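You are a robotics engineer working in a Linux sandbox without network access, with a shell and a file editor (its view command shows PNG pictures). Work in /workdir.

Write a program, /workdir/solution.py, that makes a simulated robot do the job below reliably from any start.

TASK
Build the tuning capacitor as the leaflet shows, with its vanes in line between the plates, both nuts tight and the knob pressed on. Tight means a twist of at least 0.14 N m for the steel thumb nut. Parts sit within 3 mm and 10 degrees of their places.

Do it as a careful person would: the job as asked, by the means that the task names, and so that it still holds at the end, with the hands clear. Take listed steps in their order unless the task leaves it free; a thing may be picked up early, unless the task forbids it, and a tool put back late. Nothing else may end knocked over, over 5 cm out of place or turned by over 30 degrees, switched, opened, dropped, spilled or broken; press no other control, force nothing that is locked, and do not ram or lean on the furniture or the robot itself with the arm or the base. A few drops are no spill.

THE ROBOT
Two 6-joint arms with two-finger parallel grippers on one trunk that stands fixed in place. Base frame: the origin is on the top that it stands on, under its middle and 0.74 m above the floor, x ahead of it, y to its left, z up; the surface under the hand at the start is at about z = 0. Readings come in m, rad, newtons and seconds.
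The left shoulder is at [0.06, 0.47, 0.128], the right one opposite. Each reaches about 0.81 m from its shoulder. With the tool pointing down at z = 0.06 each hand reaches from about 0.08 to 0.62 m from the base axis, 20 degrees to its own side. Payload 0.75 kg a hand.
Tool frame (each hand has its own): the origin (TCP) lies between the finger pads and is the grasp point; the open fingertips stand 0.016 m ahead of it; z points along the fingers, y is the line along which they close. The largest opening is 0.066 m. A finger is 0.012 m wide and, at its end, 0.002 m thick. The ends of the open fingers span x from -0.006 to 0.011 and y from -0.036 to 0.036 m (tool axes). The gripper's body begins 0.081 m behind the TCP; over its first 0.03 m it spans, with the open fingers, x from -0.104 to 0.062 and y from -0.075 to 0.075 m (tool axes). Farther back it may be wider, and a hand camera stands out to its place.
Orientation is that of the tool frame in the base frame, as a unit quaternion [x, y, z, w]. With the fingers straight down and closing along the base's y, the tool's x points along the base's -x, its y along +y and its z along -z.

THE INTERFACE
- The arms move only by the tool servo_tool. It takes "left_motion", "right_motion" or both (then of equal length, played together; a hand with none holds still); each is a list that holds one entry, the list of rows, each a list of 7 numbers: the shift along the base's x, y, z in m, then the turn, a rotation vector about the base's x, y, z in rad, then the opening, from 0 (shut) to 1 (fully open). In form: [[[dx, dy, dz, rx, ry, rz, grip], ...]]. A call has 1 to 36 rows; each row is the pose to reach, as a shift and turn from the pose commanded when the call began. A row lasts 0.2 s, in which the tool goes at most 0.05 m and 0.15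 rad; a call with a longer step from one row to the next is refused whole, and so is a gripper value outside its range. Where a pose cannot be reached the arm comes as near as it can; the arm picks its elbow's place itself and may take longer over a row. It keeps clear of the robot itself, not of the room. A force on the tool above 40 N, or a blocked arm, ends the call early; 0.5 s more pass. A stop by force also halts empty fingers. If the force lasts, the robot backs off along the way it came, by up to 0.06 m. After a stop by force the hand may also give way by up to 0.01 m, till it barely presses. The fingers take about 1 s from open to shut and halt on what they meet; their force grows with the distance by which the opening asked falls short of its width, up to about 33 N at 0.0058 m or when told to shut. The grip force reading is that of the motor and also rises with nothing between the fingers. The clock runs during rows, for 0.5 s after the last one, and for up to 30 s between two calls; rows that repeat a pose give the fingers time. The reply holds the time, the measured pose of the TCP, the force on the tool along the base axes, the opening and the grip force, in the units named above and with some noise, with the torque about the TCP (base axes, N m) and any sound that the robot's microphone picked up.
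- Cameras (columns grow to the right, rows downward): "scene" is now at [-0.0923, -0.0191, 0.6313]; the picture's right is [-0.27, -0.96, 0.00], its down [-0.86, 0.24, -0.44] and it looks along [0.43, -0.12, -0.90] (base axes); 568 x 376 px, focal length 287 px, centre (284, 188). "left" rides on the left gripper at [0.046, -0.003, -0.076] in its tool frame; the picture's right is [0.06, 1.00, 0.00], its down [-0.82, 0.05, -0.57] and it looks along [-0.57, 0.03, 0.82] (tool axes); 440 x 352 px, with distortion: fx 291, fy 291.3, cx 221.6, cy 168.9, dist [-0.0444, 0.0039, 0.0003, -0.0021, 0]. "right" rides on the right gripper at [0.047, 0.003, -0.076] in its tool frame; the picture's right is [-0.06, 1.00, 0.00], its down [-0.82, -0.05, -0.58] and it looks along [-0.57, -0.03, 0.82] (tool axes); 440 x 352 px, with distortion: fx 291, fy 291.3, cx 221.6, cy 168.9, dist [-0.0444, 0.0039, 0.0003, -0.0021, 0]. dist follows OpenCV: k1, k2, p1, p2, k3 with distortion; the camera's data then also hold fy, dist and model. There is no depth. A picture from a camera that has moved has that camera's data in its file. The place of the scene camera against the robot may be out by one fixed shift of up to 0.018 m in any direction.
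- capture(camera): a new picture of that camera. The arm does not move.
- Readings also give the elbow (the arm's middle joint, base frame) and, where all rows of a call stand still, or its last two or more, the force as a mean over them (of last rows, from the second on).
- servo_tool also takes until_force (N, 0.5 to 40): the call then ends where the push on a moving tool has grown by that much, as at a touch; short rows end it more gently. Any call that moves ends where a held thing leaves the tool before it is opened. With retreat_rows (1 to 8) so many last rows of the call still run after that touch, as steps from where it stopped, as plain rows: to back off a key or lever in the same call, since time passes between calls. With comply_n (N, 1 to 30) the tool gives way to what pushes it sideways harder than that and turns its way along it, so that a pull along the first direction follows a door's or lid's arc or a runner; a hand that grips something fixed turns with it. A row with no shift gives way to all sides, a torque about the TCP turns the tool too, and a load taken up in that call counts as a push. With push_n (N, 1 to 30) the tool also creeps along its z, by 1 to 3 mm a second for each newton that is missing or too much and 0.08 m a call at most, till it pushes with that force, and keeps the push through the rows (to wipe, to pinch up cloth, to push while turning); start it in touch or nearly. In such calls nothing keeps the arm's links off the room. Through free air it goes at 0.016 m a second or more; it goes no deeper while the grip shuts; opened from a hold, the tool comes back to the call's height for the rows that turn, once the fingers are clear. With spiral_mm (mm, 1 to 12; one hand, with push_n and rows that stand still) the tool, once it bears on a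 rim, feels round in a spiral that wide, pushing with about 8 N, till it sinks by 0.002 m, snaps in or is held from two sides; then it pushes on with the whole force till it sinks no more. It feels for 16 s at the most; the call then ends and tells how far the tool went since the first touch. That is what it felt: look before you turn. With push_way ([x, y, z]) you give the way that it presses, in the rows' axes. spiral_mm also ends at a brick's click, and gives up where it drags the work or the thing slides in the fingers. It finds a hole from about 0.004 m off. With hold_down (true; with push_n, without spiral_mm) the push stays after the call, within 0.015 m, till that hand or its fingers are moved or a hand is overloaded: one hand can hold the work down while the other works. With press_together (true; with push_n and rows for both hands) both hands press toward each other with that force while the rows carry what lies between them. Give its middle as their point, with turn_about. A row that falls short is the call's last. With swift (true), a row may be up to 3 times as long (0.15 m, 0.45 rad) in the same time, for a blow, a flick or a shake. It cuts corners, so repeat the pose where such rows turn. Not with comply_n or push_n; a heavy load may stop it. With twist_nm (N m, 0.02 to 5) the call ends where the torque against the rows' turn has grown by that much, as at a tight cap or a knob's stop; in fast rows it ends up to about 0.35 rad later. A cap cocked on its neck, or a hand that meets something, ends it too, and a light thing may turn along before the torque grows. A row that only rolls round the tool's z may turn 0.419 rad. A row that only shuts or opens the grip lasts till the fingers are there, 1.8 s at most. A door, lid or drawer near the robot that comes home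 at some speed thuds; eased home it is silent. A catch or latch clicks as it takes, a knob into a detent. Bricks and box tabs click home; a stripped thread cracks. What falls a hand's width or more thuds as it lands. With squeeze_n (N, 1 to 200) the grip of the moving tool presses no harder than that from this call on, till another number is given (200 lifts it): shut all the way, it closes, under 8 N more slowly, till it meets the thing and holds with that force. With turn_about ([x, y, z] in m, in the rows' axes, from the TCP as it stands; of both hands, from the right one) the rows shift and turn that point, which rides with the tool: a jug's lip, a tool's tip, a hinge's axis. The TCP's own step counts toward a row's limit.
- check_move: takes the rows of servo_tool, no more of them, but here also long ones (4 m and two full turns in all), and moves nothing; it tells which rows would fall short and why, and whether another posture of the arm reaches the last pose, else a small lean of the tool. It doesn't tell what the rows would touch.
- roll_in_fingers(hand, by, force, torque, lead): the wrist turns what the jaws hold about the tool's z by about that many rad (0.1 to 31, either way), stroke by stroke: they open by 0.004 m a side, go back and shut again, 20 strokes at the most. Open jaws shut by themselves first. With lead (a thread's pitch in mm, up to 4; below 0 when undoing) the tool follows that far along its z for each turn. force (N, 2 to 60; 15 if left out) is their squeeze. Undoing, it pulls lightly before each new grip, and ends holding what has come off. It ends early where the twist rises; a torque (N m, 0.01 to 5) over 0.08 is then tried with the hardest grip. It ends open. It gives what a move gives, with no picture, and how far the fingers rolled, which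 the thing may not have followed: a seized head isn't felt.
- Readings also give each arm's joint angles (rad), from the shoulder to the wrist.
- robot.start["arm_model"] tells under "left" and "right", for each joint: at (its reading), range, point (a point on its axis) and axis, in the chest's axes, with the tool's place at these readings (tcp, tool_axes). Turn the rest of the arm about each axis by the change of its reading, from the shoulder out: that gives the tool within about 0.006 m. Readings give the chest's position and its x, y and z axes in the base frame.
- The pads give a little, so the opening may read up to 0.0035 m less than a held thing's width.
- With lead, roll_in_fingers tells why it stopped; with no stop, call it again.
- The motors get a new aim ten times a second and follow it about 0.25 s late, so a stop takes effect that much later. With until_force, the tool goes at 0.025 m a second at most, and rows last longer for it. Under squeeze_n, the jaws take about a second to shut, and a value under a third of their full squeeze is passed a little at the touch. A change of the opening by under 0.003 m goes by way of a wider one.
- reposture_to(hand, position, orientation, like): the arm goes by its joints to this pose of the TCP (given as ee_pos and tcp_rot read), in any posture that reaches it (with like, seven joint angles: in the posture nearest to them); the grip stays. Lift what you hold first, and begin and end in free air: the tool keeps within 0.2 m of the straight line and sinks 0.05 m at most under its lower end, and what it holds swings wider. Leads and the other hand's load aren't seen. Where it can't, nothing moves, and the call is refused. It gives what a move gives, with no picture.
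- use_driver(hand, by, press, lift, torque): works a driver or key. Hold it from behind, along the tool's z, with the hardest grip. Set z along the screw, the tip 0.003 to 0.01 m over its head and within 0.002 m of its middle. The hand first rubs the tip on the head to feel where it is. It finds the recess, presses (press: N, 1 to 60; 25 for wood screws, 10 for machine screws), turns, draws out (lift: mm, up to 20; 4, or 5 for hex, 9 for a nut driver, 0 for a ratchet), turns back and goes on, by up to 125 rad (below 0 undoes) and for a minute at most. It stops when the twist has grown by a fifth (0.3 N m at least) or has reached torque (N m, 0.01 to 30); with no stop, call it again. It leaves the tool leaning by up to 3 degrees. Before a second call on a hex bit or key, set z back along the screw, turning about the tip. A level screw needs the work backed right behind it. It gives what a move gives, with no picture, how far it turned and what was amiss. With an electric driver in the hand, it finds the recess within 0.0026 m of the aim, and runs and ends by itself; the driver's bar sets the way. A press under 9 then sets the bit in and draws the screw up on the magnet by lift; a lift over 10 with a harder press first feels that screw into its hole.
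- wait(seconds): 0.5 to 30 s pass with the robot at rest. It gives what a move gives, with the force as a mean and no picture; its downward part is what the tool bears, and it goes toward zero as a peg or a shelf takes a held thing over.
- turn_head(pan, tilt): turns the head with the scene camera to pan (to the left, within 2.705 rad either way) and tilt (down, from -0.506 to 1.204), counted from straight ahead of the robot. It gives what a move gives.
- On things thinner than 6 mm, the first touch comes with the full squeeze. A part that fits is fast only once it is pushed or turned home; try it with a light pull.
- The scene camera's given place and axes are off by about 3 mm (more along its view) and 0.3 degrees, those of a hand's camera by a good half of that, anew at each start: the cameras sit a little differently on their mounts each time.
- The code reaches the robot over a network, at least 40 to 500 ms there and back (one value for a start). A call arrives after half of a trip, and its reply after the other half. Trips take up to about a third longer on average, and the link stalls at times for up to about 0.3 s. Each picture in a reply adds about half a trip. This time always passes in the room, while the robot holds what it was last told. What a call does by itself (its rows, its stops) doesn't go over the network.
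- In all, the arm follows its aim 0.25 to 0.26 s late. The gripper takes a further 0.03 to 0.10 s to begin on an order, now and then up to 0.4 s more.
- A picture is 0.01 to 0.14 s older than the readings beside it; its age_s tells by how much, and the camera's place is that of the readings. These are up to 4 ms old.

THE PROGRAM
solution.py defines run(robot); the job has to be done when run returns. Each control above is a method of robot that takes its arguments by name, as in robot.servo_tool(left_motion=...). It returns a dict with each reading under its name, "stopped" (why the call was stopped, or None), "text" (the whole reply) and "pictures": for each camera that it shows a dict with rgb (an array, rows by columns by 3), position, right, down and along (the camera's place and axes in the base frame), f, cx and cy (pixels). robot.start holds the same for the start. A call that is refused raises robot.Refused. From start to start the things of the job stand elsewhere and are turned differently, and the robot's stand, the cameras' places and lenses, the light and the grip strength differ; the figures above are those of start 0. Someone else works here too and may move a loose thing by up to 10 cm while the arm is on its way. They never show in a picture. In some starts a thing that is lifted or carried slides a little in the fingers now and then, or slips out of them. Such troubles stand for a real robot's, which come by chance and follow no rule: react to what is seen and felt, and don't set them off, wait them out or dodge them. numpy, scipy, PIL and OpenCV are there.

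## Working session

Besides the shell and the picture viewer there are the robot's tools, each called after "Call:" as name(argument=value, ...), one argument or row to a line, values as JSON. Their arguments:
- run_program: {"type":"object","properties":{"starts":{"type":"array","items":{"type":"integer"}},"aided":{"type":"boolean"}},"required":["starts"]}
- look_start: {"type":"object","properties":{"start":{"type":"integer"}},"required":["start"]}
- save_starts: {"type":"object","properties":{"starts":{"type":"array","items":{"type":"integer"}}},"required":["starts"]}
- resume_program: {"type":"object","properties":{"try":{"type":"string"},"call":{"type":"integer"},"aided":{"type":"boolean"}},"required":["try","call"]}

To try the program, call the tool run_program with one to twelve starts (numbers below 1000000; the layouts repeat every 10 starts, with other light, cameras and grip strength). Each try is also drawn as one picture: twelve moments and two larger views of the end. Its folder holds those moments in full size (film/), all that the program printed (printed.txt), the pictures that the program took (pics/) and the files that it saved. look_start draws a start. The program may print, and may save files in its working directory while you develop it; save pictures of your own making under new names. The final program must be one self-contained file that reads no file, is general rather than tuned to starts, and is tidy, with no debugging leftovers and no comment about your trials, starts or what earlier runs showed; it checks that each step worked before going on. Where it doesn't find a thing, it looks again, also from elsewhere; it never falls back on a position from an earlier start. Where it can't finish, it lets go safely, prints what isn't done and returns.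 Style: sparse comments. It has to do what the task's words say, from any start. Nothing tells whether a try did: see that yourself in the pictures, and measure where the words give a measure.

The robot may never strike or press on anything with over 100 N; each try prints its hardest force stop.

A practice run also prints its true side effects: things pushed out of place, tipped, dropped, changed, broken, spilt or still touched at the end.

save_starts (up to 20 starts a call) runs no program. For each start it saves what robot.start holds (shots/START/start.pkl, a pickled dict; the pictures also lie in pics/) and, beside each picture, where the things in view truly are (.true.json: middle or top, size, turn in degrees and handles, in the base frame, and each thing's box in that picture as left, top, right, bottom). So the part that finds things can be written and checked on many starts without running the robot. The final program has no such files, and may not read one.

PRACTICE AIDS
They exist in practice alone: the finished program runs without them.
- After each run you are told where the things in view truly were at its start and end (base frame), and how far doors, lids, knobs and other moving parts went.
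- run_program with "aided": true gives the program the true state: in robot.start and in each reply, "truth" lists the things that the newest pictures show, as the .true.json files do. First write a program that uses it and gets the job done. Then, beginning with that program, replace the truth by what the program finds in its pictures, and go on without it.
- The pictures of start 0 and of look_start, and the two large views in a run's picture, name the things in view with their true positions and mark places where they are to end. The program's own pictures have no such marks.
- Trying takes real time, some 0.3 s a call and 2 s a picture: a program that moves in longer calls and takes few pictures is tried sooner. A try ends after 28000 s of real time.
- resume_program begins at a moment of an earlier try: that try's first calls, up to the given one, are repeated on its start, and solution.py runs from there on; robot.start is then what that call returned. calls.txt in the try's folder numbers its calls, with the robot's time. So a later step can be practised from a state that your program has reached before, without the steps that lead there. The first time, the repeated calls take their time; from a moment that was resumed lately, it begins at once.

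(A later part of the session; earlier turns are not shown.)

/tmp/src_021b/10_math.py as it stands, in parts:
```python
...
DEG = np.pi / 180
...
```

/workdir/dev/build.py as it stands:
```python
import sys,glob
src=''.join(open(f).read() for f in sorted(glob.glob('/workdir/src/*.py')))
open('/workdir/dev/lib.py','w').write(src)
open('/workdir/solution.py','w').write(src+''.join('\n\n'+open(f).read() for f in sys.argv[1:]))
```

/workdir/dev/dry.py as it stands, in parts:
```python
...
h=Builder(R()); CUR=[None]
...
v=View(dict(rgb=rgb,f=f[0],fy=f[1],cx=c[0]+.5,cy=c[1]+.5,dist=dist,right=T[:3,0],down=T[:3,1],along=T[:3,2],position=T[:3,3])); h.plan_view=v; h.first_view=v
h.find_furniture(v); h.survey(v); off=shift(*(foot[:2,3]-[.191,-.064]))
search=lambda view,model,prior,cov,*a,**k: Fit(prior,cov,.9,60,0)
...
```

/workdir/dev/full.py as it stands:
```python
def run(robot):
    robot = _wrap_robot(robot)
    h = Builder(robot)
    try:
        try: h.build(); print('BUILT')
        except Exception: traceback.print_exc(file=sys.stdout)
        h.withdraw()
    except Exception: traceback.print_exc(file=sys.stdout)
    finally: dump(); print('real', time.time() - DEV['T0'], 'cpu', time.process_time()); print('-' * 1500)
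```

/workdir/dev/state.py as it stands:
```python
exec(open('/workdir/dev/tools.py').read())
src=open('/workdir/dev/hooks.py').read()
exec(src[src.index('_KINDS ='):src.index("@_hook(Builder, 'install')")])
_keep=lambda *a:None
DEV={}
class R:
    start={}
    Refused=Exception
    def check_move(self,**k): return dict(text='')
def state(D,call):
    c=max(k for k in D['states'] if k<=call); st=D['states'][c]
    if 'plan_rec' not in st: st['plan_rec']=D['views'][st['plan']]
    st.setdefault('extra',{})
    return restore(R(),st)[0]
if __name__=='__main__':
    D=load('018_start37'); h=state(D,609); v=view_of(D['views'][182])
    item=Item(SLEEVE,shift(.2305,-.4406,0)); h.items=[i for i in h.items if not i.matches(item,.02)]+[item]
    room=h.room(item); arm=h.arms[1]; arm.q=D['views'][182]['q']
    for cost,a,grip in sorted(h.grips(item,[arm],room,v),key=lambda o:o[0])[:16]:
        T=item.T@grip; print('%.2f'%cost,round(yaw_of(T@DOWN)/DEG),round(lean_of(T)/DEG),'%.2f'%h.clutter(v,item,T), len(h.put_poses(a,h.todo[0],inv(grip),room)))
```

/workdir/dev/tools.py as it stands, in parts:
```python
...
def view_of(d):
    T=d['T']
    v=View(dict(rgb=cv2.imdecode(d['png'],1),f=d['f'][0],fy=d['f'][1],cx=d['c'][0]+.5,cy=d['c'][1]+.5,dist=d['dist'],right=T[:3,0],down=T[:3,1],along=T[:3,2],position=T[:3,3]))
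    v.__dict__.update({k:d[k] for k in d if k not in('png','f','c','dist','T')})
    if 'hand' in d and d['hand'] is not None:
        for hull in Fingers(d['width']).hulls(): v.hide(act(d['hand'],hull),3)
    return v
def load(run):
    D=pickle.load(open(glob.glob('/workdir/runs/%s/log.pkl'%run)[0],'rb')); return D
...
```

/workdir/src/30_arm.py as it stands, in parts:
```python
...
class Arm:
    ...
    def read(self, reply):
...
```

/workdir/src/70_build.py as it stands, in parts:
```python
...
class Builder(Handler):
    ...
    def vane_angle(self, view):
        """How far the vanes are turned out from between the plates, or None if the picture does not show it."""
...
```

```bash
cd /workdir; sed -i 's/^h.find_furniture(v);/h.board=board; h.find_leaflet(v);/' dev/dry.py; (time HOOKS=1 python3 dev/dry.py 3) 2>&1 | tail -12 | cut -c1-200; python3 - <<'E'
exec(open('/workdir/dev/state.py').read().split("if __name__")[0])
D=load('021_start57'); h=state(D,1185); d=D['views'][303]; v=view_of(d); h.calibration.foot=d['foot']
print(h.vane_angle(v)/DEG)
E
grep -n "survey\|find_furn\|GAZES" dev/t_*.py dev/drop.py | head
```

```text
[0 0s]   held v246 0.90 w34.5 at [ 2.   0.  21.5] by [ 0.  0. -0.  0. -0.  0.] in foot [-17.19   0.06 107.  ]
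[0 0s]   NOTE VANES v246 0.90 n60 1.7
[0 0s]    roll 0.03 -> q6 0.120 aim -0.010 M [-0.02  0.05  0.  ] F [-0.1 -0.1  0.9] w 34.5 [178.85 -62.5  137.46]
[0 0s]   held v247 0.90 w34.5 at [ 2.   0.  21.5] by [ 0.  0. -0.  0.  0. -0.] in foot [-17.24   0.08 107.  ]
[0 0s]   NOTE VANES v247 0.90 n60 0.6
[0 0s]   cal v248 True 0.90 n60 cost 0.0 top moved [ 0.  0. -0.] 
[0 0s]   NOTE VANES v248 0.90 n60 0
DONE sim 1096.1000000000035 worst swing 0.00034331330696411866

real	0m52.173s
user	0m52.140s
sys	0m0.201s
-2.9854268484859108
dev/drop.py:21:        last = arm.tool()[:2, 3]; h.unload(); h.survey(); h.seek(seat.kind, last)
dev/drop.py:28:        h.withdraw(); h.survey()
```

```bash
cd /workdir; python3 dev/build.py dev/hooks.py dev/full.py; rm -rf /tmp/src_022; cp -r src /tmp/src_022; python3 -c "import solution"
```

```text
(no output)
```

Call:
run_program(
  starts=[70,71,72,73,74,75,76,77,78,79,83,84],
)

```text
start 70: the program ran to its end; ended at 1745 s after 1027 calls; force stops 0; side effects: none; picture: runs/022_start70/film.png
truly, at the start (base frame, m): square shaft middle [0.329, -0.192, 0.068], turned -90.0 degrees; fixed plate middle [0.099, 0.144, 0.02], turned -90.0 degrees; brass sleeve middle [0.373, -0.145, 0.016], turned 88.0 degrees; fixed plate middle [0.179, 0.144, 0.02], turned -90.0 degrees; brass sleeve middle [0.238, 0.047, 0.016], turned -110.0 degrees; fixed plate middle [0.259, 0.144, 0.02], turned -90.0 degrees; brass sleeve middle [0.291, 0.027, 0.016], turned 149.0 degrees; fixed plate middle [0.339, 0.144, 0.02], turned -90.0 degrees; copper vane middle [0.109, -0.302, 0.017], turned -90.0 degrees; copper vane middle [0.197, -0.302, 0.017], turned -90.0 degrees; copper vane middle [0.285, -0.302, 0.017], turned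 -90.0 degrees; white end plate middle [0.322, -0.064, 0.022], turned -90.0 degrees; steel thumb nut middle [0.095, 0.006, 0.016], turned -90.0 degrees; steel thumb nut middle [0.095, -0.054, 0.016], turned -90.0 degrees; tuning knob middle [0.095, -0.119, 0.021], turned -90.0 degrees; capacitor foot middle [0.191, -0.064, 0.067], turned -90.0 degrees
truly, at the end (base frame, m): square shaft middle [0.174, -0.064, 0.074], turned 180.0 degrees; fixed plate middle [0.208, -0.065, 0.04], turned -90.0 degrees; brass sleeve middle [0.202, -0.12, 0.064], turned -84.0 degrees; fixed plate middle [0.208, -0.065, 0.056], turned -90.0 degrees; fixed plate middle [0.208, -0.064, 0.072], turned -90.0 degrees; brass sleeve middle [0.202, -0.12, 0.048], turned -133.0 degrees; fixed plate middle [0.208, -0.064, 0.088], turned -90.0 degrees; copper vane middle [0.192, -0.064, 0.054], turned -90.0 degrees; copper vane middle [0.192, -0.064, 0.07], turned -90.0 degrees; copper vane middle [0.193, -0.065, 0.086], turned -90.0 degrees; white end plate middle [0.192, -0.064, 0.106], turned -90.0 degrees; steel thumb nut middle [0.202, -0.009, 0.116], turned -177.0 degrees; steel thumb nut middle [0.202, -0.121, 0.116], turned -117.0 degrees; tuning knob middle [0.175, -0.064, 0.127], turned -61.0 degrees; orange t-shirt middle [0.278, 0.398, 0.051], its own corners (two of the hem, then the upper outer ends) [[0.279, 0.484, 0.001], [0.25, 0.446, 0.002], [0.187, 0.32, 0.001], [0.207, 0.464, 0.001]], the middle of its top edge [0.241, 0.344, 0.077], 11% lying open; green t-shirt middle [0.329, -0.518, 0.042], its own corners (two of the hem, then the upper outer ends) [[0.293, -0.397, 0.002], [0.195, -0.551, 0.011], [0.266, -0.576, 0.011], [0.343, -0.464, 0.001]], the middle of its top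 edge [0.277, -0.623, 0.008], 12% lying open
eld v268 0.87 w33.5 at [ 2.06 -0.06 20.71] by [ 0.02  0.01 -0.09  0.15 -1.93 -0.  ] in foot [-17.16   0.26 118.27]
[1013 1722s]    move z 140.7 miss [-0.01  0.4   1.44  2.77 -1.17 -0.96] F [0.1 3.6 5.7]
[1014 1722s]   held v269 0.82 w33.6 at [ 2.07 -0.08 20.64] by [ 0.01 -0.02 -0.07  0.75 -1.73  0.  ] in foot [-16.64   0.35 110.56]
[1015 1724s]    bear 8 z 137.4 F [1.  3.8 8.8]
[1016 1726s] !! servo_tool None ['heard: snap']
[1016 1726s]    bear 11 z 136.5 F [ 0.7 -1.5 13.8]
[1017 1728s]    bear 10 z 136.6 F [ -2.3 -10.1   7.9]
[1018 1729s]    bear 0 z 136.6 F [-0.2  0.1 -1.4]
[1019 1731s]    jaws 44.3 force 0.1
[1023 1736s]   cal v270 True 0.86 n125 cost 0.1 top moved [ 0.05  0.09 -0.02] 
[1023 1736s]   INSPECT v270 0.84 n80 [ 0.57 -0.15  0.39  0.35  8.65 -0.  ]
[1023 1736s] STEP 20 line
[1023 1736s] CHECKPOINT 1023
[1026 1738s]   cal v271 True 0.83 n129 cost 1.6 top moved [ 0.06 -0.22  0.02] 
[1026 1738s]   NOTE VANES v271 0.98 n63 -0.2
BUILT
real 4644.320384502411 cpu 158.04841814
------------------------------------------------------------------------------------------------------------------------------------------------------------------------------------------------------------------------------------------------------------------------------------------------------------------------------------------------------------------------------------------------------------------------------------------------------------------------------------------------------------------------------------------------------------------------------------------------------------------------------------------------------------------------------------------------------------------------------------------------------------------------------------------------------------------------------------------------------------------------------------------------------------------------------------------------------------------------------------------------------------------------------------------------------------------------------------------------------------------------------------------------------------------------------------------------------------------------------------------------------------------------------------------------------------------------------------------------------------------------------------------------------------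------------------------------------------------------------------------------------------------------------------------------------------------

start 71: the program ran to its end; ended at 1938 s after 1157 calls; force stops 0; side effects: none; picture: runs/022_start71/film.png
truly, at the start (base frame, m): square shaft middle [0.329, -0.192, 0.068], turned -90.0 degrees; fixed plate middle [0.099, 0.144, 0.02], turned -90.0 degrees; fixed plate middle [0.179, 0.144, 0.02], turned -90.0 degrees; fixed plate middle [0.259, 0.144, 0.02], turned -90.0 degrees; fixed plate middle [0.339, 0.144, 0.02], turned -90.0 degrees; brass sleeve middle [0.394, -0.326, 0.006], turned -83.0 degrees; brass sleeve middle [0.36, -0.163, 0.016], turned 39.0 degrees; copper vane middle [0.109, -0.302, 0.017], turned -90.0 degrees; copper vane middle [0.197, -0.302, 0.017], turned -90.0 degrees; copper vane middle [0.285, -0.302, 0.017], turned -90.0 degrees; white end plate middle [0.322, -0.064, 0.022], turned -90.0 degrees; steel thumb nut middle [0.095, 0.006, 0.016], turned -90.0 degrees; steel thumb nut middle [0.095, -0.054, 0.016], turned -90.0 degrees; tuning knob middle [0.095, -0.119, 0.021], turned -90.0 degrees; capacitor leaflet middle [0.51, -0.023, 0.133], turned -87.0 degrees; green t-shirt middle [0.329, -0.518, 0.042], its own corners (two of the hem, then the upper outer ends) [[0.293, -0.397, 0.002], [0.195, -0.551, 0.011], [0.266, -0.576, 0.011], [0.343, -0.464, 0.001]], the middle of its top edge [0.277, -0.623, 0.008], 12% lying open
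truly, at the end (base frame, m): square shaft middle [0.174, -0.064, 0.074], turned 179.0 degrees; fixed plate middle [0.209, -0.064, 0.04], turned -90.0 degrees; brass sleeve middle [0.202, -0.12, 0.048], turned 68.0 degrees; fixed plate middle [0.208, -0.065, 0.056], turned -90.0 degrees; brass sleeve middle [0.202, -0.008, 0.096], turned 66.0 degrees; brass sleeve middle [0.202, -0.12, 0.064], turned 110.0 degrees; fixed plate middle [0.208, -0.064, 0.072], turned -90.0 degrees; fixed plate middle [0.208, -0.064, 0.088], turned -90.0 degrees; brass sleeve middle [0.202, -0.12, 0.096], turned -144.0 degrees; copper vane middle [0.192, -0.064, 0.054], turned -91.0 degrees; copper vane middle [0.193, -0.064, 0.07], turned -91.0 degrees; copper vane middle [0.193, -0.064, 0.086], turned -91.0 degrees; white end plate middle [0.192, -0.063, 0.106], turned -91.0 degrees; steel thumb nut middle [0.202, -0.008, 0.116], turned 171.0 degrees; steel thumb nut middle [0.202, -0.12, 0.116], turned -128.0 degrees; tuning knob middle [0.175, -0.064, 0.127], turned -65.0 degrees
]   held v295 0.91 w32.4 at [ 0.28  0.12 20.92] by [-0.03 -0.01  0.01  0.19 -0.99  0.01] in foot [-16.42   0.52 118.22]
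[1143 1916s]    move z 140.0 miss [ 0.64 -0.08  0.61  1.85 -0.45  1.65] F [1.1 2.2 6.2]
[1144 1916s]   held v296 0.91 w32.4 at [ 0.31  0.09 20.9 ] by [ 0.03 -0.02 -0.02  0.84  0.19  0.02] in foot [-16.75   0.09 109.73]
[1145 1918s]    bear 8 z 138.0 F [0.1 0.8 6.1]
[1146 1920s] !! servo_tool None ['heard: snap']
[1146 1920s]    bear 11 z 136.9 F [ 0.3 -1.7  9.4]
[1147 1921s]    bear 10 z 136.9 F [-1.1  1.1 12.9]
[1148 1923s]    bear 0 z 136.6 F [-2.2 -2.8 -4.7]
[1149 1924s]    jaws 44.5 force 0.1
[1153 1929s]   cal v297 True 0.85 n124 cost 0.1 top moved [-0.27 -0.05 -0.02] 
[1153 1929s]   INSPECT v297 0.82 n80 [ 0.6  -0.19  0.23  1.84 11.25  0.  ]
[1153 1929s] STEP 20 line
[1153 1929s] CHECKPOINT 1153
[1156 1931s]   cal v298 True 0.85 n128 cost 0.2 top moved [0.04 0.05 0.02] 
[1156 1931s]   NOTE VANES v298 0.98 n64 -0.2
BUILT
real 5034.451842546463 cpu 197.876407159
------------------------------------------------------------------------------------------------------------------------------------------------------------------------------------------------------------------------------------------------------------------------------------------------------------------------------------------------------------------------------------------------------------------------------------------------------------------------------------------------------------------------------------------------------------------------------------------------------------------------------------------------------------------------------------------------------------------------------------------------------------------------------------------------------------------------------------------------------------------------------------------------------------------------------------------------------------------------------------------------------------------------------------------------------------------------------------------------------------------------------------------------------------------------------------------------------------------------------------------------------------------------------------------------------------------------------------------------------------------------------------------------------------------------------------------------------------------------------------------------------------------------------------------------------------

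start 72: the program ran to its end; ended at 1831 s after 1069 calls; force stops 0; side effects: none; picture: runs/022_start72/film.png
truly, at the start (base frame, m): square shaft middle [0.329, -0.192, 0.068], turned -90.0 degrees; fixed plate middle [0.099, 0.144, 0.02], turned -90.0 degrees; fixed plate middle [0.179, 0.144, 0.02], turned -90.0 degrees; fixed plate middle [0.259, 0.144, 0.02], turned -90.0 degrees; fixed plate middle [0.339, 0.144, 0.02], turned -90.0 degrees; brass sleeve middle [0.351, -0.331, 0.016], turned 120.0 degrees; copper vane middle [0.109, -0.302, 0.017], turned -90.0 degrees; copper vane middle [0.197, -0.302, 0.017], turned -90.0 degrees; copper vane middle [0.285, -0.302, 0.017], turned -90.0 degrees; white end plate middle [0.322, -0.064, 0.022], turned -90.0 degrees; steel thumb nut middle [0.095, 0.006, 0.016], turned -90.0 degrees; steel thumb nut middle [0.09, -0.042, 0.016], turned -60.0 degrees; tuning knob middle [0.095, -0.119, 0.021], turned -90.0 degrees; orange t-shirt middle [0.278, 0.398, 0.051], its own corners (two of the hem, then the upper outer ends) [[0.279, 0.484, 0.001], [0.25, 0.446, 0.002], [0.187, 0.32, 0.001], [0.207, 0.464, 0.001]], the middle of its top edge [0.241, 0.344, 0.077], 11% lying open; green t-shirt middle [0.329, -0.518, 0.042], its own corners (two of the hem, then the upper outer ends) [[0.293, -0.397, 0.002], [0.195, -0.551, 0.011], [0.266, -0.576, 0.011], [0.343, -0.464, 0.001]], the middle of its top edge [0.277, -0.623, 0.008], 12% lying open; folded blue t-shirt middle [0.582, 0.387, 0.029], turned -89.0 degrees
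truly, at the end (base frame, m): square shaft middle [0.173, -0.066, 0.074], turned 179.0 degrees; fixed plate middle [0.207, -0.066, 0.04], turned -90.0 degrees; fixed plate middle [0.207, -0.067, 0.056], turned -90.0 degrees; brass sleeve middle [0.201, -0.123, 0.08], turned 22.0 degrees; fixed plate middle [0.208, -0.066, 0.072], turned -90.0 degrees; fixed plate middle [0.208, -0.066, 0.088], turned -90.0 degrees; brass sleeve middle [0.201, -0.122, 0.064], turned -6.0 degrees; brass sleeve middle [0.201, -0.123, 0.048], turned -22.0 degrees; copper vane middle [0.191, -0.067, 0.054], turned -91.0 degrees; copper vane middle [0.192, -0.067, 0.07], turned -91.0 degrees; copper vane middle [0.192, -0.067, 0.086], turned -91.0 degrees; white end plate middle [0.191, -0.067, 0.106], turned -91.0 degrees; steel thumb nut middle [0.201, -0.01, 0.116], turned 154.0 degrees; steel thumb nut middle [0.201, -0.122, 0.116], turned 111.0 degrees; tuning knob middle [0.174, -0.066, 0.127], turned -70.0 degrees; orange t-shirt middle [0.278, 0.398, 0.051], its own corners (two of the hem, then the upper outer ends) [[0.279, 0.484, 0.001], [0.25, 0.446, 0.002], [0.187, 0.32, 0.001], [0.207, 0.464, 0.001]], the middle of its top edge [0.241, 0.344, 0.077], 11% lying open
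-0.01 -0.06  0.81 -3.31 -0.  ] in foot [-16.98  -0.06 118.1 ]
[1054 1807s]    move z 140.7 miss [ 0.2  -0.36  1.63  4.13 -2.81 -1.6 ] F [1.2 0.8 5.6]
[1055 1807s]   held v277 0.85 w32.5 at [ 1.29 -0.24 20.52] by [-0.5  -0.01 -0.18  1.35 -2.21  0.02] in foot [-16.22  -0.39 110.8 ]
[1056 1809s]    bear 8 z 138.6 F [ 0.6 -0.6  4. ]
[1057 1811s]    bear 11 z 137.2 F [ 0.5  1.9 11.3]
[1058 1813s] !! servo_tool None ['heard: snap']
[1058 1813s]    bear 14 z 136.3 F [-0.7 -4.8 11.8]
[1059 1815s]    bear 10 z 136.3 F [ 0.8  2.2 14.1]
[1060 1816s]    bear 0 z 136.5 F [ 0.9  2.3 -3. ]
[1061 1818s]    jaws 44.4 force 0.1
[1065 1823s]   cal v278 True 0.77 n129 cost 0.4 top moved [-0.4  -0.42 -0.04] 
[1065 1823s]   INSPECT v278 0.86 n80 [ 0.43 -0.27  0.01  1.73 -0.74  0.  ]
[1065 1823s] STEP 20 line
[1065 1823s] CHECKPOINT 1065
[1068 1826s]   cal v279 True 0.77 n130 cost 0.9 top moved [ 0.09  0.13 -0.01] 
[1068 1826s]   NOTE VANES v279 0.98 n64 -0.6
BUILT
real 4690.1757073402405 cpu 188.250710342
---------------------------------------------------------------------------------------------------------------------------------------------------------------------------------------------------------------------------------------------------------------------------------------------------------------------------------------------------------------------------------------------------------------------------------------------------------------------------------------------------------------------------------------------------------------------------------------------------------------------------------------------------------------------------------------------------------------------------------------------------------------------------------------------------------------------------------------------------------------------------------------------------------------------------------------------------------------------------------------------------------------------------------------------------------------------------------------------------------------------------------------------------------------------------------------------------------------------------------------------------------------------------------------------------------------------------------------------------------------------------------------------------------------------------------------------------------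---------------------------------------------------------------------------------------------------

start 73: the program ran to its end; ended at 1551 s after 1043 calls; force stops 0; side effects: none; picture: runs/022_start73/film.png
truly, at the start (base frame, m): square shaft middle [0.329, -0.192, 0.068], turned -90.0 degrees; fixed plate middle [0.099, 0.144, 0.02], turned -90.0 degrees; brass sleeve middle [0.171, 0.042, 0.016], turned -89.0 degrees; brass sleeve middle [0.237, -0.384, 0.007], turned -133.0 degrees; fixed plate middle [0.179, 0.144, 0.02], turned -90.0 degrees; brass sleeve middle [-0.031, 0.1, 0.007], turned -94.0 degrees; brass sleeve middle [0.372, -0.155, 0.016], turned 138.0 degrees; fixed plate middle [0.259, 0.144, 0.02], turned -90.0 degrees; brass sleeve middle [0.325, -0.221, 0.016], turned -3.0 degrees; brass sleeve middle [0.108, -0.211, 0.016], turned -135.0 degrees; fixed plate middle [0.339, 0.144, 0.02], turned -90.0 degrees; brass sleeve middle [0.016, -0.182, 0.007], turned -66.0 degrees; brass sleeve middle [0.378, -0.249, 0.016], turned 103.0 degrees; copper vane middle [0.109, -0.302, 0.017], turned -90.0 degrees; copper vane middle [0.197, -0.302, 0.017], turned -90.0 degrees; copper vane middle [0.285, -0.302, 0.017], turned -90.0 degrees
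truly, at the end (base frame, m): square shaft middle [0.174, -0.065, 0.074], turned -178.0 degrees; fixed plate middle [0.208, -0.066, 0.04], turned -90.0 degrees; fixed plate middle [0.208, -0.066, 0.056], turned -90.0 degrees; brass sleeve middle [0.202, -0.009, 0.096], turned -66.0 degrees; fixed plate middle [0.208, -0.065, 0.072], turned -90.0 degrees; fixed plate middle [0.208, -0.065, 0.088], turned -90.0 degrees; brass sleeve middle [0.201, -0.121, 0.048], turned -69.0 degrees; copper vane middle [0.192, -0.065, 0.054], turned -88.0 degrees; copper vane middle [0.192, -0.065, 0.07], turned -88.0 degrees; copper vane middle [0.192, -0.065, 0.086], turned -88.0 degrees; white end plate middle [0.192, -0.065, 0.106], turned -90.0 degrees; steel thumb nut middle [0.201, -0.009, 0.116], turned -33.0 degrees; steel thumb nut middle [0.201, -0.121, 0.116], turned -101.0 degrees; tuning knob middle [0.174, -0.066, 0.127], turned -67.0 degrees; orange t-shirt middle [0.278, 0.398, 0.051], its own corners (two of the hem, then the upper outer ends) [[0.279, 0.484, 0.001], [0.25, 0.446, 0.002], [0.187, 0.32, 0.001], [0.207, 0.464, 0.001]], the middle of its top edge [0.241, 0.344, 0.077], 11% lying open; green t-shirt middle [0.329, -0.518, 0.042], its own corners (two of the hem, then the upper outer ends) [[0.293, -0.397, 0.002], [0.195, -0.551, 0.011], [0.266, -0.576, 0.011], [0.343, -0.464, 0.001]], the middle of its top edge [0.277, -0.623, 0.008], 12% lying open
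  held v271 0.90 w32.6 at [ 0.68 -0.19 19.52] by [ 0.01 -0.01  0.01  0.33 -0.04  0.01] in foot [-16.96  -0.77 116.6 ]
[1029 1531s]    move z 138.9 miss [ 0.28 -0.88  1.24  2.58  0.48  0.33] F [1.9 3.4 6.1]
[1030 1531s]   held v272 0.88 w32.6 at [ 0.69 -0.19 19.5 ] by [ 0.01 -0.   -0.02  0.21  0.01  0.  ] in foot [-16.88  -0.68 110.2 ]
[1031 1533s]    bear 8 z 136.2 F [ 0.8 -1.6  3.3]
[1032 1535s] !! servo_tool None ['heard: snap']
[1032 1535s]    bear 11 z 134.9 F [ 1.5  3.3 13.5]
[1033 1537s]    bear 10 z 134.9 F [-1.9 -8.8  7. ]
[1034 1538s]    bear 0 z 134.9 F [3.1 7.8 1.3]
[1035 1539s]    jaws 44.2 force 0.0
[1039 1543s]   cal v273 True 0.89 n126 cost 0.2 top moved [-0.37 -0.24 -0.02] 
[1039 1543s]   INSPECT v273 0.89 n80 [ 0.51 -0.41  0.36  6.66  6.52  0.  ]
[1039 1543s] STEP 20 line
[1039 1543s] CHECKPOINT 1039
[1042 1546s]   cal v274 True 0.86 n127 cost 0.2 top moved [ 0.03  0.05 -0.02] 
[1042 1546s]   NOTE VANES v274 0.98 n64 1.8
BUILT
real 4501.305124759674 cpu 155.477531807
---------------------------------------------------------------------------------------------------------------------------------------------------------------------------------------------------------------------------------------------------------------------------------------------------------------------------------------------------------------------------------------------------------------------------------------------------------------------------------------------------------------------------------------------------------------------------------------------------------------------------------------------------------------------------------------------------------------------------------------------------------------------------------------------------------------------------------------------------------------------------------------------------------------------------------------------------------------------------------------------------------------------------------------------------------------------------------------------------------------------------------------------------------------------------------------------------------------------------------------------------------------------------------------------------------------------------------------------------------------------------------------------------------------------------------------------------------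---------------------------------------------------------------------------------------------------

start 74: the program ran to its end; ended at 2477 s after 1514 calls; force stops 0; side effects: none; picture: runs/022_start74/film.png
truly, at the start (base frame, m): square shaft middle [0.329, -0.192, 0.068], turned -90.0 degrees; fixed plate middle [0.099, 0.144, 0.02], turned -90.0 degrees; brass sleeve middle [0.049, -0.219, 0.007], turned -91.0 degrees; fixed plate middle [0.179, 0.144, 0.02], turned -90.0 degrees; brass sleeve middle [0.341, -0.255, 0.016], turned -33.0 degrees; brass sleeve middle [0.357, -0.341, 0.016], turned 109.0 degrees; fixed plate middle [0.259, 0.144, 0.02], turned -90.0 degrees; brass sleeve middle [0.396, -0.307, 0.007], turned 150.0 degrees; fixed plate middle [0.339, 0.144, 0.02], turned -90.0 degrees; copper vane middle [0.109, -0.302, 0.017], turned -90.0 degrees; copper vane middle [0.197, -0.302, 0.017], turned -90.0 degrees; copper vane middle [0.285, -0.302, 0.017], turned -90.0 degrees; white end plate middle [0.322, -0.064, 0.022], turned -90.0 degrees; steel thumb nut middle [0.109, 0.016, 0.016], turned -52.0 degrees; steel thumb nut middle [0.093, -0.041, 0.016], turned 13.0 degrees; tuning knob middle [0.095, -0.119, 0.021], turned -90.0 degrees
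truly, at the end (base frame, m): square shaft middle [0.175, -0.064, 0.074], turned 90.0 degrees; fixed plate middle [0.208, -0.064, 0.04], turned -90.0 degrees; brass sleeve middle [0.202, -0.009, 0.064], turned 113.0 degrees; fixed plate middle [0.208, -0.064, 0.056], turned -90.0 degrees; brass sleeve middle [0.202, -0.008, 0.048], turned -155.0 degrees; fixed plate middle [0.209, -0.064, 0.072], turned -90.0 degrees; fixed plate middle [0.209, -0.064, 0.088], turned -90.0 degrees; brass sleeve middle [0.202, -0.008, 0.08], turned -47.0 degrees; brass sleeve middle [0.202, -0.008, 0.096], turned 145.0 degrees; copper vane middle [0.192, -0.064, 0.054], turned -90.0 degrees; copper vane middle [0.193, -0.064, 0.07], turned -90.0 degrees; copper vane middle [0.193, -0.063, 0.086], turned -90.0 degrees; white end plate middle [0.193, -0.064, 0.106], turned -89.0 degrees; steel thumb nut middle [0.202, -0.008, 0.116], turned -121.0 degrees; steel thumb nut middle [0.201, -0.12, 0.116], turned 132.0 degrees; tuning knob middle [0.095, -0.119, 0.021], turned -90.0 degrees
m cannot reach [0.2  0.07 0.17]
Traceback (most recent call last):
  File "solution.py", line 2208, in run
    h.withdraw()
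    ~~~~~~~~~~^^
  File "solution.py", line 2003, in withdraw
    self.park(arm)
    ~~~~~~~~~^^^^^
  File "solution.py", line 1093, in park
    self.go(arm, *self.way(arm, self.lifted(arm, goal)))
    ~~~~~~~^^^^^^^^^^^^^^^^^^^^^^^^^^^^^^^^^^^^^^^^^^^^^
  File "solution.py", line 1083, in go
    arrived = arm.move(*goals, **options)
  File "solution.py", line 691, in move
    return self.follow(self.route(goals, speed), **options)
                       ~~~~~~~~~~^^^^^^^^^^^^^^
  File "solution.py", line 687, in route
    path += self.line(goal, speed, path[-1] if path else None)
            ~~~~~~~~~^^^^^^^^^^^^^^^^^^^^^^^^^^^^^^^^^^^^^^^^^
  File "solution.py", line 671, in line
    raise Trouble(f'the {self.side} arm cannot reach {goal[:3, 3].round(3)}')
<run_path>.Trouble: the right arm cannot reach [0.2  0.07 0.17]
real 6236.1556940078735 cpu 463.858210877
------------------------------------------------------------------------------------------------------------------------------------------------------------------------------------------------------------------------------------------------------------------------------------------------------------------------------------------------------------------------------------------------------------------------------------------------------------------------------------------------------------------------------------------------------------------------------------------------------------------------------------------------------------------------------------------------------------------------------------------------------------------------------------------------------------------------------------------------------------------------------------------------------------------------------------------------------------------------------------------------------------------------------------------------------------------------------------------------------------------------------------------------------------------------------------------------------------------------------------------------------------------------------------------------------------------------------------------------------------------------------------------------------------------------------------------------------------------------------------------------------------------------------------------------------------

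start 75: the program ran to its end; ended at 1646 s after 1087 calls; force stops 0; side effects: none; picture: runs/022_start75/film.png
truly, at the start (base frame, m): square shaft middle [0.329, -0.192, 0.068], turned -90.0 degrees; fixed plate middle [0.099, 0.144, 0.02], turned -90.0 degrees; brass sleeve middle [-0.003, -0.091, 0.007], turned -124.0 degrees; brass sleeve middle [-0.002, -0.295, 0.007], turned 46.0 degrees; fixed plate middle [0.179, 0.144, 0.02], turned -90.0 degrees; brass sleeve middle [0.388, -0.327, 0.007], turned 171.0 degrees; brass sleeve middle [0.04, -0.237, 0.007], turned -136.0 degrees; fixed plate middle [0.259, 0.144, 0.02], turned -90.0 degrees; brass sleeve middle [0.041, -0.272, 0.007], turned -90.0 degrees; brass sleeve middle [0.294, -0.218, 0.016], turned 42.0 degrees; fixed plate middle [0.339, 0.144, 0.02], turned -90.0 degrees; brass sleeve middle [0.302, -0.154, 0.016], turned -25.0 degrees; brass sleeve middle [0.137, -0.182, 0.016], turned 133.0 degrees; copper vane middle [0.109, -0.302, 0.017], turned -90.0 degrees; copper vane middle [0.197, -0.302, 0.017], turned -90.0 degrees; copper vane middle [0.285, -0.302, 0.017], turned -90.0 degrees
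truly, at the end (base frame, m): square shaft middle [0.174, -0.064, 0.074], turned 180.0 degrees; fixed plate middle [0.208, -0.064, 0.04], turned -90.0 degrees; brass sleeve middle [0.202, -0.12, 0.064], turned -93.0 degrees; fixed plate middle [0.209, -0.065, 0.056], turned -90.0 degrees; fixed plate middle [0.209, -0.064, 0.072], turned -90.0 degrees; brass sleeve middle [0.202, -0.121, 0.048], turned -114.0 degrees; fixed plate middle [0.208, -0.064, 0.088], turned -90.0 degrees; copper vane middle [0.192, -0.064, 0.054], turned -90.0 degrees; copper vane middle [0.193, -0.065, 0.07], turned -90.0 degrees; copper vane middle [0.193, -0.064, 0.086], turned -90.0 degrees; white end plate middle [0.192, -0.065, 0.106], turned -90.0 degrees; steel thumb nut middle [0.202, -0.009, 0.116], turned 163.0 degrees; steel thumb nut middle [0.202, -0.121, 0.116], turned -124.0 degrees; tuning knob middle [0.175, -0.064, 0.127], turned 68.0 degrees; orange t-shirt middle [0.278, 0.398, 0.051], its own corners (two of the hem, then the upper outer ends) [[0.279, 0.484, 0.001], [0.25, 0.446, 0.002], [0.187, 0.32, 0.001], [0.207, 0.464, 0.001]], the middle of its top edge [0.241, 0.344, 0.077], 11% lying open; green t-shirt middle [0.329, -0.518, 0.042], its own corners (two of the hem, then the upper outer ends) [[0.293, -0.397, 0.002], [0.195, -0.551, 0.011], [0.266, -0.576, 0.011], [0.343, -0.464, 0.001]], the middle of its top edge [0.277, -0.623, 0.008], 12% lying open
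 held v279 0.88 w32.7 at [ 1.59 -0.03 19.92] by [ 0.   -0.03 -0.04  1.18 -1.21  0.01] in foot [-16.12  -0.04 117.45]
[1073 1626s]    move z 140.4 miss [ 0.31 -0.3   1.9   2.6   0.49 -1.4 ] F [2.  3.8 5.9]
[1074 1626s]   held v280 0.89 w32.7 at [ 1.59 -0.04 19.88] by [-0.01 -0.01 -0.03  0.56 -0.99  0.  ] in foot [-16.26  -0.29 110.8 ]
[1075 1628s]    bear 8 z 137.1 F [-1.  -2.7  2.9]
[1076 1629s] !! servo_tool None ['heard: snap']
[1076 1629s]    bear 11 z 136.0 F [-1.  -4.   9.4]
[1077 1631s]    bear 10 z 135.7 F [-1.4 -4.   9.9]
[1078 1633s]    bear 0 z 135.6 F [1.8 6.9 2.1]
[1079 1634s]    jaws 44.4 force 0.0
[1083 1638s]   cal v281 True 0.77 n127 cost 0.7 top moved [-0.58 -0.48 -0.05] 
[1083 1638s]   INSPECT v281 0.85 n80 [ 0.53  0.49 -0.37 -5.15  3.41 -0.  ]
[1083 1638s] STEP 20 line
[1083 1638s] CHECKPOINT 1083
[1086 1640s]   cal v282 True 0.78 n130 cost 0.6 top moved [ 0.12 -0.01 -0.01] 
[1086 1640s]   NOTE VANES v282 1.00 n64 -0.1
BUILT
real 4165.621314287186 cpu 210.726174377
---------------------------------------------------------------------------------------------------------------------------------------------------------------------------------------------------------------------------------------------------------------------------------------------------------------------------------------------------------------------------------------------------------------------------------------------------------------------------------------------------------------------------------------------------------------------------------------------------------------------------------------------------------------------------------------------------------------------------------------------------------------------------------------------------------------------------------------------------------------------------------------------------------------------------------------------------------------------------------------------------------------------------------------------------------------------------------------------------------------------------------------------------------------------------------------------------------------------------------------------------------------------------------------------------------------------------------------------------------------------------------------------------------------------------------------------------------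---------------------------------------------------------------------------------------------------

start 76: the program ran to its end; ended at 1649 s after 1126 calls; force stops 0; side effects: none; picture: runs/022_start76/film.png
truly, at the start (base frame, m): square shaft middle [0.329, -0.192, 0.068], turned -90.0 degrees; fixed plate middle [0.099, 0.144, 0.02], turned -90.0 degrees; brass sleeve middle [0.362, -0.167, 0.016], turned -97.0 degrees; fixed plate middle [0.179, 0.144, 0.02], turned -90.0 degrees; brass sleeve middle [0.4, -0.238, 0.007], turned -94.0 degrees; brass sleeve middle [0.277, -0.216, 0.016], turned 79.0 degrees; fixed plate middle [0.259, 0.144, 0.02], turned -90.0 degrees; brass sleeve middle [0.376, -0.321, 0.016], turned 87.0 degrees; brass sleeve middle [0.339, -0.315, 0.016], turned -54.0 degrees; fixed plate middle [0.339, 0.144, 0.02], turned -90.0 degrees; copper vane middle [0.109, -0.302, 0.017], turned -90.0 degrees; copper vane middle [0.197, -0.302, 0.017], turned -90.0 degrees; copper vane middle [0.285, -0.302, 0.017], turned -90.0 degrees; white end plate middle [0.322, -0.064, 0.022], turned -90.0 degrees; steel thumb nut middle [0.095, 0.006, 0.016], turned -90.0 degrees; steel thumb nut middle [0.095, -0.054, 0.016], turned -90.0 degrees
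truly, at the end (base frame, m): square shaft middle [0.174, -0.066, 0.074], turned 178.0 degrees; fixed plate middle [0.207, -0.066, 0.04], turned -90.0 degrees; fixed plate middle [0.208, -0.066, 0.056], turned -90.0 degrees; brass sleeve middle [0.202, -0.122, 0.08], turned -67.0 degrees; fixed plate middle [0.208, -0.066, 0.072], turned -90.0 degrees; brass sleeve middle [0.201, -0.122, 0.048], turned -98.0 degrees; brass sleeve middle [0.202, -0.122, 0.064], turned 141.0 degrees; fixed plate middle [0.208, -0.066, 0.088], turned -90.0 degrees; copper vane middle [0.192, -0.067, 0.054], turned -92.0 degrees; copper vane middle [0.192, -0.067, 0.07], turned -92.0 degrees; copper vane middle [0.192, -0.067, 0.086], turned -92.0 degrees; white end plate middle [0.192, -0.066, 0.106], turned -91.0 degrees; steel thumb nut middle [0.201, -0.01, 0.116], turned 155.0 degrees; steel thumb nut middle [0.201, -0.122, 0.116], turned -125.0 degrees; tuning knob middle [0.175, -0.066, 0.127], turned -64.0 degrees; orange t-shirt middle [0.278, 0.398, 0.051], its own corners (two of the hem, then the upper outer ends) [[0.279, 0.484, 0.001], [0.25, 0.446, 0.002], [0.187, 0.32, 0.001], [0.207, 0.464, 0.001]], the middle of its top edge [0.241, 0.344, 0.077], 11% lying open
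0.01 -0.02 -0.08  1.21 -2.26  0.01] in foot [-16.85   0.82 120.71]
[1111 1628s]    move z 140.6 miss [ 1.04  0.46  2.71  8.7   0.91 -0.43] F [-1.2  0.4  3.6]
[1112 1628s]   held v276 0.90 w33.0 at [ 0.77 -0.01 20.12] by [-0.01 -0.01 -0.05  0.82 -1.9   0.  ] in foot [-16.04   0.4  111.9 ]
[1113 1630s]    bear 8 z 138.2 F [-0.9 -2.   3.1]
[1114 1631s]    bear 11 z 135.9 F [ 0.5  2.5 11.8]
[1115 1633s] !! servo_tool None ['heard: snap']
[1115 1633s]    bear 14 z 134.5 F [-0.6 -1.5 15.3]
[1116 1634s]    bear 10 z 134.6 F [-0.5 -4.9 10.2]
[1117 1636s]    bear 0 z 134.7 F [ 0.6 -0.9 -1.7]
[1118 1637s]    jaws 43.6 force 0.1
[1122 1641s]   cal v277 True 0.87 n127 cost 0.0 top moved [0.08 0.06 0.01] 
[1122 1641s]   INSPECT v277 0.85 n80 [ 0.35 -0.49  0.51  4.15  5.34  0.  ]
[1122 1641s] STEP 20 line
[1122 1641s] CHECKPOINT 1122
[1125 1643s]   cal v278 True 0.86 n130 cost 0.5 top moved [0.02 0.1  0.02] 
[1125 1643s]   NOTE VANES v278 0.98 n64 -1.5
BUILT
real 4352.45016169548 cpu 168.074755256
---------------------------------------------------------------------------------------------------------------------------------------------------------------------------------------------------------------------------------------------------------------------------------------------------------------------------------------------------------------------------------------------------------------------------------------------------------------------------------------------------------------------------------------------------------------------------------------------------------------------------------------------------------------------------------------------------------------------------------------------------------------------------------------------------------------------------------------------------------------------------------------------------------------------------------------------------------------------------------------------------------------------------------------------------------------------------------------------------------------------------------------------------------------------------------------------------------------------------------------------------------------------------------------------------------------------------------------------------------------------------------------------------------------------------------------------------------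---------------------------------------------------------------------------------------------------

start 77: the program ran to its end; ended at 1544 s after 1061 calls; force stops 0; side effects: none; picture: runs/022_start77/film.png
truly, at the start (base frame, m): square shaft middle [0.329, -0.192, 0.068], turned -90.0 degrees; fixed plate middle [0.099, 0.144, 0.02], turned -90.0 degrees; brass sleeve middle [0.314, 0.026, 0.016], turned 162.0 degrees; brass sleeve middle [0.125, -0.233, 0.016], turned -96.0 degrees; fixed plate middle [0.179, 0.144, 0.02], turned -90.0 degrees; brass sleeve middle [0.396, -0.036, 0.006], turned -79.0 degrees; brass sleeve middle [0.237, -0.196, 0.016], turned 99.0 degrees; fixed plate middle [0.259, 0.144, 0.02], turned -90.0 degrees; brass sleeve middle [0.274, -0.173, 0.016], turned -30.0 degrees; brass sleeve middle [0.231, -0.443, 0.007], turned 78.0 degrees; fixed plate middle [0.339, 0.144, 0.02], turned -90.0 degrees; brass sleeve middle [0.336, -0.281, 0.016], turned -21.0 degrees; brass sleeve middle [0.042, -0.101, 0.007], turned -45.0 degrees; copper vane middle [0.109, -0.302, 0.017], turned -90.0 degrees; copper vane middle [0.197, -0.302, 0.017], turned -90.0 degrees; copper vane middle [0.285, -0.302, 0.017], turned -90.0 degrees
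truly, at the end (base frame, m): square shaft middle [0.174, -0.066, 0.074], turned 180.0 degrees; fixed plate middle [0.208, -0.066, 0.04], turned -90.0 degrees; brass sleeve middle [0.201, -0.122, 0.064], turned -143.0 degrees; fixed plate middle [0.208, -0.067, 0.056], turned -90.0 degrees; brass sleeve middle [0.201, -0.01, 0.096], turned -26.0 degrees; fixed plate middle [0.208, -0.067, 0.072], turned -90.0 degrees; fixed plate middle [0.207, -0.067, 0.088], turned -90.0 degrees; brass sleeve middle [0.2, -0.122, 0.048], turned 147.0 degrees; copper vane middle [0.191, -0.066, 0.054], turned -90.0 degrees; copper vane middle [0.192, -0.066, 0.07], turned -90.0 degrees; copper vane middle [0.192, -0.066, 0.086], turned -90.0 degrees; white end plate middle [0.191, -0.066, 0.106], turned -90.0 degrees; steel thumb nut middle [0.201, -0.01, 0.116], turned 66.0 degrees; steel thumb nut middle [0.201, -0.122, 0.116], turned -137.0 degrees; tuning knob middle [0.174, -0.066, 0.127], turned -65.0 degrees; orange t-shirt middle [0.278, 0.398, 0.051], its own corners (two of the hem, then the upper outer ends) [[0.279, 0.484, 0.001], [0.25, 0.446, 0.002], [0.187, 0.32, 0.001], [0.207, 0.464, 0.001]], the middle of its top edge [0.241, 0.344, 0.077], 11% lying open
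   held v273 0.88 w32.5 at [ 0.56  0.03 20.12] by [-0.05  0.02 -0.02 -0.93 -2.18 -0.02] in foot [-16.69  -0.62 117.74]
[1047 1524s]    move z 139.8 miss [-0.13 -0.28  1.29  1.88 -3.69  3.94] F [0.1 1.5 5.9]
[1048 1524s]   held v274 0.91 w32.5 at [ 0.58  0.03 20.08] by [ 0.02 -0.   -0.04 -0.18 -0.73 -0.  ] in foot [-16.86  -0.49 110.36]
[1049 1526s]    bear 8 z 137.0 F [1.7 4.6 6.4]
[1050 1528s] !! servo_tool None ['heard: snap']
[1050 1528s]    bear 11 z 135.9 F [-0.2 -2.4  9.3]
[1051 1529s]    bear 10 z 135.8 F [ 2.   2.  12.6]
[1052 1531s]    bear 0 z 135.9 F [-0.3 -1.6 -3.2]
[1053 1532s]    jaws 44.5 force 0.1
[1057 1536s]   cal v275 True 0.78 n125 cost 0.4 top moved [-0.43 -0.36 -0.04] 
[1057 1536s]   INSPECT v275 0.80 n80 [ 0.44 -0.41 -0.03  1.17  3.89 -0.  ]
[1057 1536s] STEP 20 line
[1057 1536s] CHECKPOINT 1057
[1060 1538s]   cal v276 True 0.76 n129 cost 0.6 top moved [ 0.07  0.1  -0.01] 
[1060 1538s]   NOTE VANES v276 1.00 n64 0.0
BUILT
real 4311.269237756729 cpu 173.01143749
---------------------------------------------------------------------------------------------------------------------------------------------------------------------------------------------------------------------------------------------------------------------------------------------------------------------------------------------------------------------------------------------------------------------------------------------------------------------------------------------------------------------------------------------------------------------------------------------------------------------------------------------------------------------------------------------------------------------------------------------------------------------------------------------------------------------------------------------------------------------------------------------------------------------------------------------------------------------------------------------------------------------------------------------------------------------------------------------------------------------------------------------------------------------------------------------------------------------------------------------------------------------------------------------------------------------------------------------------------------------------------------------------------------------------------------------------------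---------------------------------------------------------------------------------------------------

start 78: the program ran to its end; ended at 1664 s after 1058 calls; force stops 0; side effects: none; picture: runs/022_start78/film.png
truly, at the start (base frame, m): square shaft middle [0.329, -0.192, 0.068], turned -90.0 degrees; fixed plate middle [0.099, 0.144, 0.02], turned -90.0 degrees; brass sleeve middle [0.126, 0.055, 0.016], turned 69.0 degrees; brass sleeve middle [0.177, 0.046, 0.016], turned -122.0 degrees; fixed plate middle [0.179, 0.144, 0.02], turned -90.0 degrees; fixed plate middle [0.259, 0.144, 0.02], turned -90.0 degrees; brass sleeve middle [0.307, 0.05, 0.016], turned -170.0 degrees; brass sleeve middle [0.319, -0.226, 0.016], turned -85.0 degrees; fixed plate middle [0.339, 0.144, 0.02], turned -90.0 degrees; brass sleeve middle [-0.008, -0.286, 0.007], turned -94.0 degrees; brass sleeve middle [0.133, -0.172, 0.016], turned 40.0 degrees; copper vane middle [0.11, -0.28, 0.017], turned -3.0 degrees; copper vane middle [0.197, -0.302, 0.017], turned -90.0 degrees; copper vane middle [0.285, -0.302, 0.017], turned -90.0 degrees; white end plate middle [0.322, -0.064, 0.022], turned -90.0 degrees; steel thumb nut middle [0.095, 0.006, 0.016], turned -90.0 degrees
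truly, at the end (base frame, m): square shaft middle [0.175, -0.064, 0.074], turned 178.0 degrees; fixed plate middle [0.209, -0.064, 0.04], turned -90.0 degrees; fixed plate middle [0.209, -0.065, 0.056], turned -90.0 degrees; brass sleeve middle [0.203, -0.008, 0.096], turned 113.0 degrees; fixed plate middle [0.209, -0.064, 0.072], turned -90.0 degrees; brass sleeve middle [0.202, -0.12, 0.048], turned 113.0 degrees; fixed plate middle [0.209, -0.064, 0.088], turned -90.0 degrees; brass sleeve middle [0.202, -0.12, 0.064], turned 36.0 degrees; copper vane middle [0.193, -0.065, 0.054], turned -92.0 degrees; copper vane middle [0.193, -0.064, 0.07], turned -92.0 degrees; copper vane middle [0.193, -0.065, 0.086], turned -92.0 degrees; white end plate middle [0.193, -0.063, 0.106], turned -90.0 degrees; steel thumb nut middle [0.202, -0.008, 0.116], turned -169.0 degrees; steel thumb nut middle [0.202, -0.12, 0.116], turned -116.0 degrees; tuning knob middle [0.175, -0.064, 0.127], turned -63.0 degrees; orange t-shirt middle [0.278, 0.398, 0.051], its own corners (two of the hem, then the upper outer ends) [[0.279, 0.484, 0.001], [0.25, 0.446, 0.002], [0.187, 0.32, 0.001], [0.208, 0.464, 0.001]], the middle of its top edge [0.241, 0.344, 0.077], 11% lying open
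 held v270 0.90 w33.5 at [ 2.19 -0.07 21.15] by [ 0.02 -0.   -0.06  0.19 -0.88 -0.  ] in foot [-16.34   0.44 117.05]
[1044 1642s]    move z 140.8 miss [ 0.89  0.41  1.67  1.53 -1.79  0.02] F [1.1 1.  5.2]
[1045 1642s]   held v271 0.90 w33.5 at [ 2.15 -0.06 21.12] by [-0.04  0.01 -0.03 -0.32 -1.89 -0.01] in foot [-16.38   0.55 110.68]
[1046 1644s]    bear 8 z 137.4 F [-0.5 -0.8  4.7]
[1047 1646s] !! servo_tool None ['heard: snap']
[1047 1646s]    bear 11 z 136.2 F [-1.6 -3.2 11. ]
[1048 1647s]    bear 10 z 135.8 F [-2.4 -3.  11.7]
[1049 1649s]    bear 0 z 135.7 F [2.  5.4 2.3]
[1050 1651s]    jaws 43.9 force 0.1
[1054 1655s]   cal v272 True 0.84 n124 cost 0.2 top moved [-0.25  0.15 -0.03] 
[1054 1655s]   INSPECT v272 0.80 n80 [ 0.58 -0.05  0.23  0.93  7.83  0.  ]
[1054 1655s] STEP 20 line
[1054 1655s] CHECKPOINT 1054
[1057 1658s]   cal v273 True 0.82 n129 cost 1.1 top moved [ 0.04 -0.19  0.01] 
[1057 1658s]   NOTE VANES v273 0.97 n63 -2.2
BUILT
real 4452.427189826965 cpu 146.933053678
---------------------------------------------------------------------------------------------------------------------------------------------------------------------------------------------------------------------------------------------------------------------------------------------------------------------------------------------------------------------------------------------------------------------------------------------------------------------------------------------------------------------------------------------------------------------------------------------------------------------------------------------------------------------------------------------------------------------------------------------------------------------------------------------------------------------------------------------------------------------------------------------------------------------------------------------------------------------------------------------------------------------------------------------------------------------------------------------------------------------------------------------------------------------------------------------------------------------------------------------------------------------------------------------------------------------------------------------------------------------------------------------------------------------------------------------------------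---------------------------------------------------------------------------------------------------

start 79: the program ran to its end; ended at 1889 s after 1067 calls; force stops 0; side effects: none; picture: runs/022_start79/film.png
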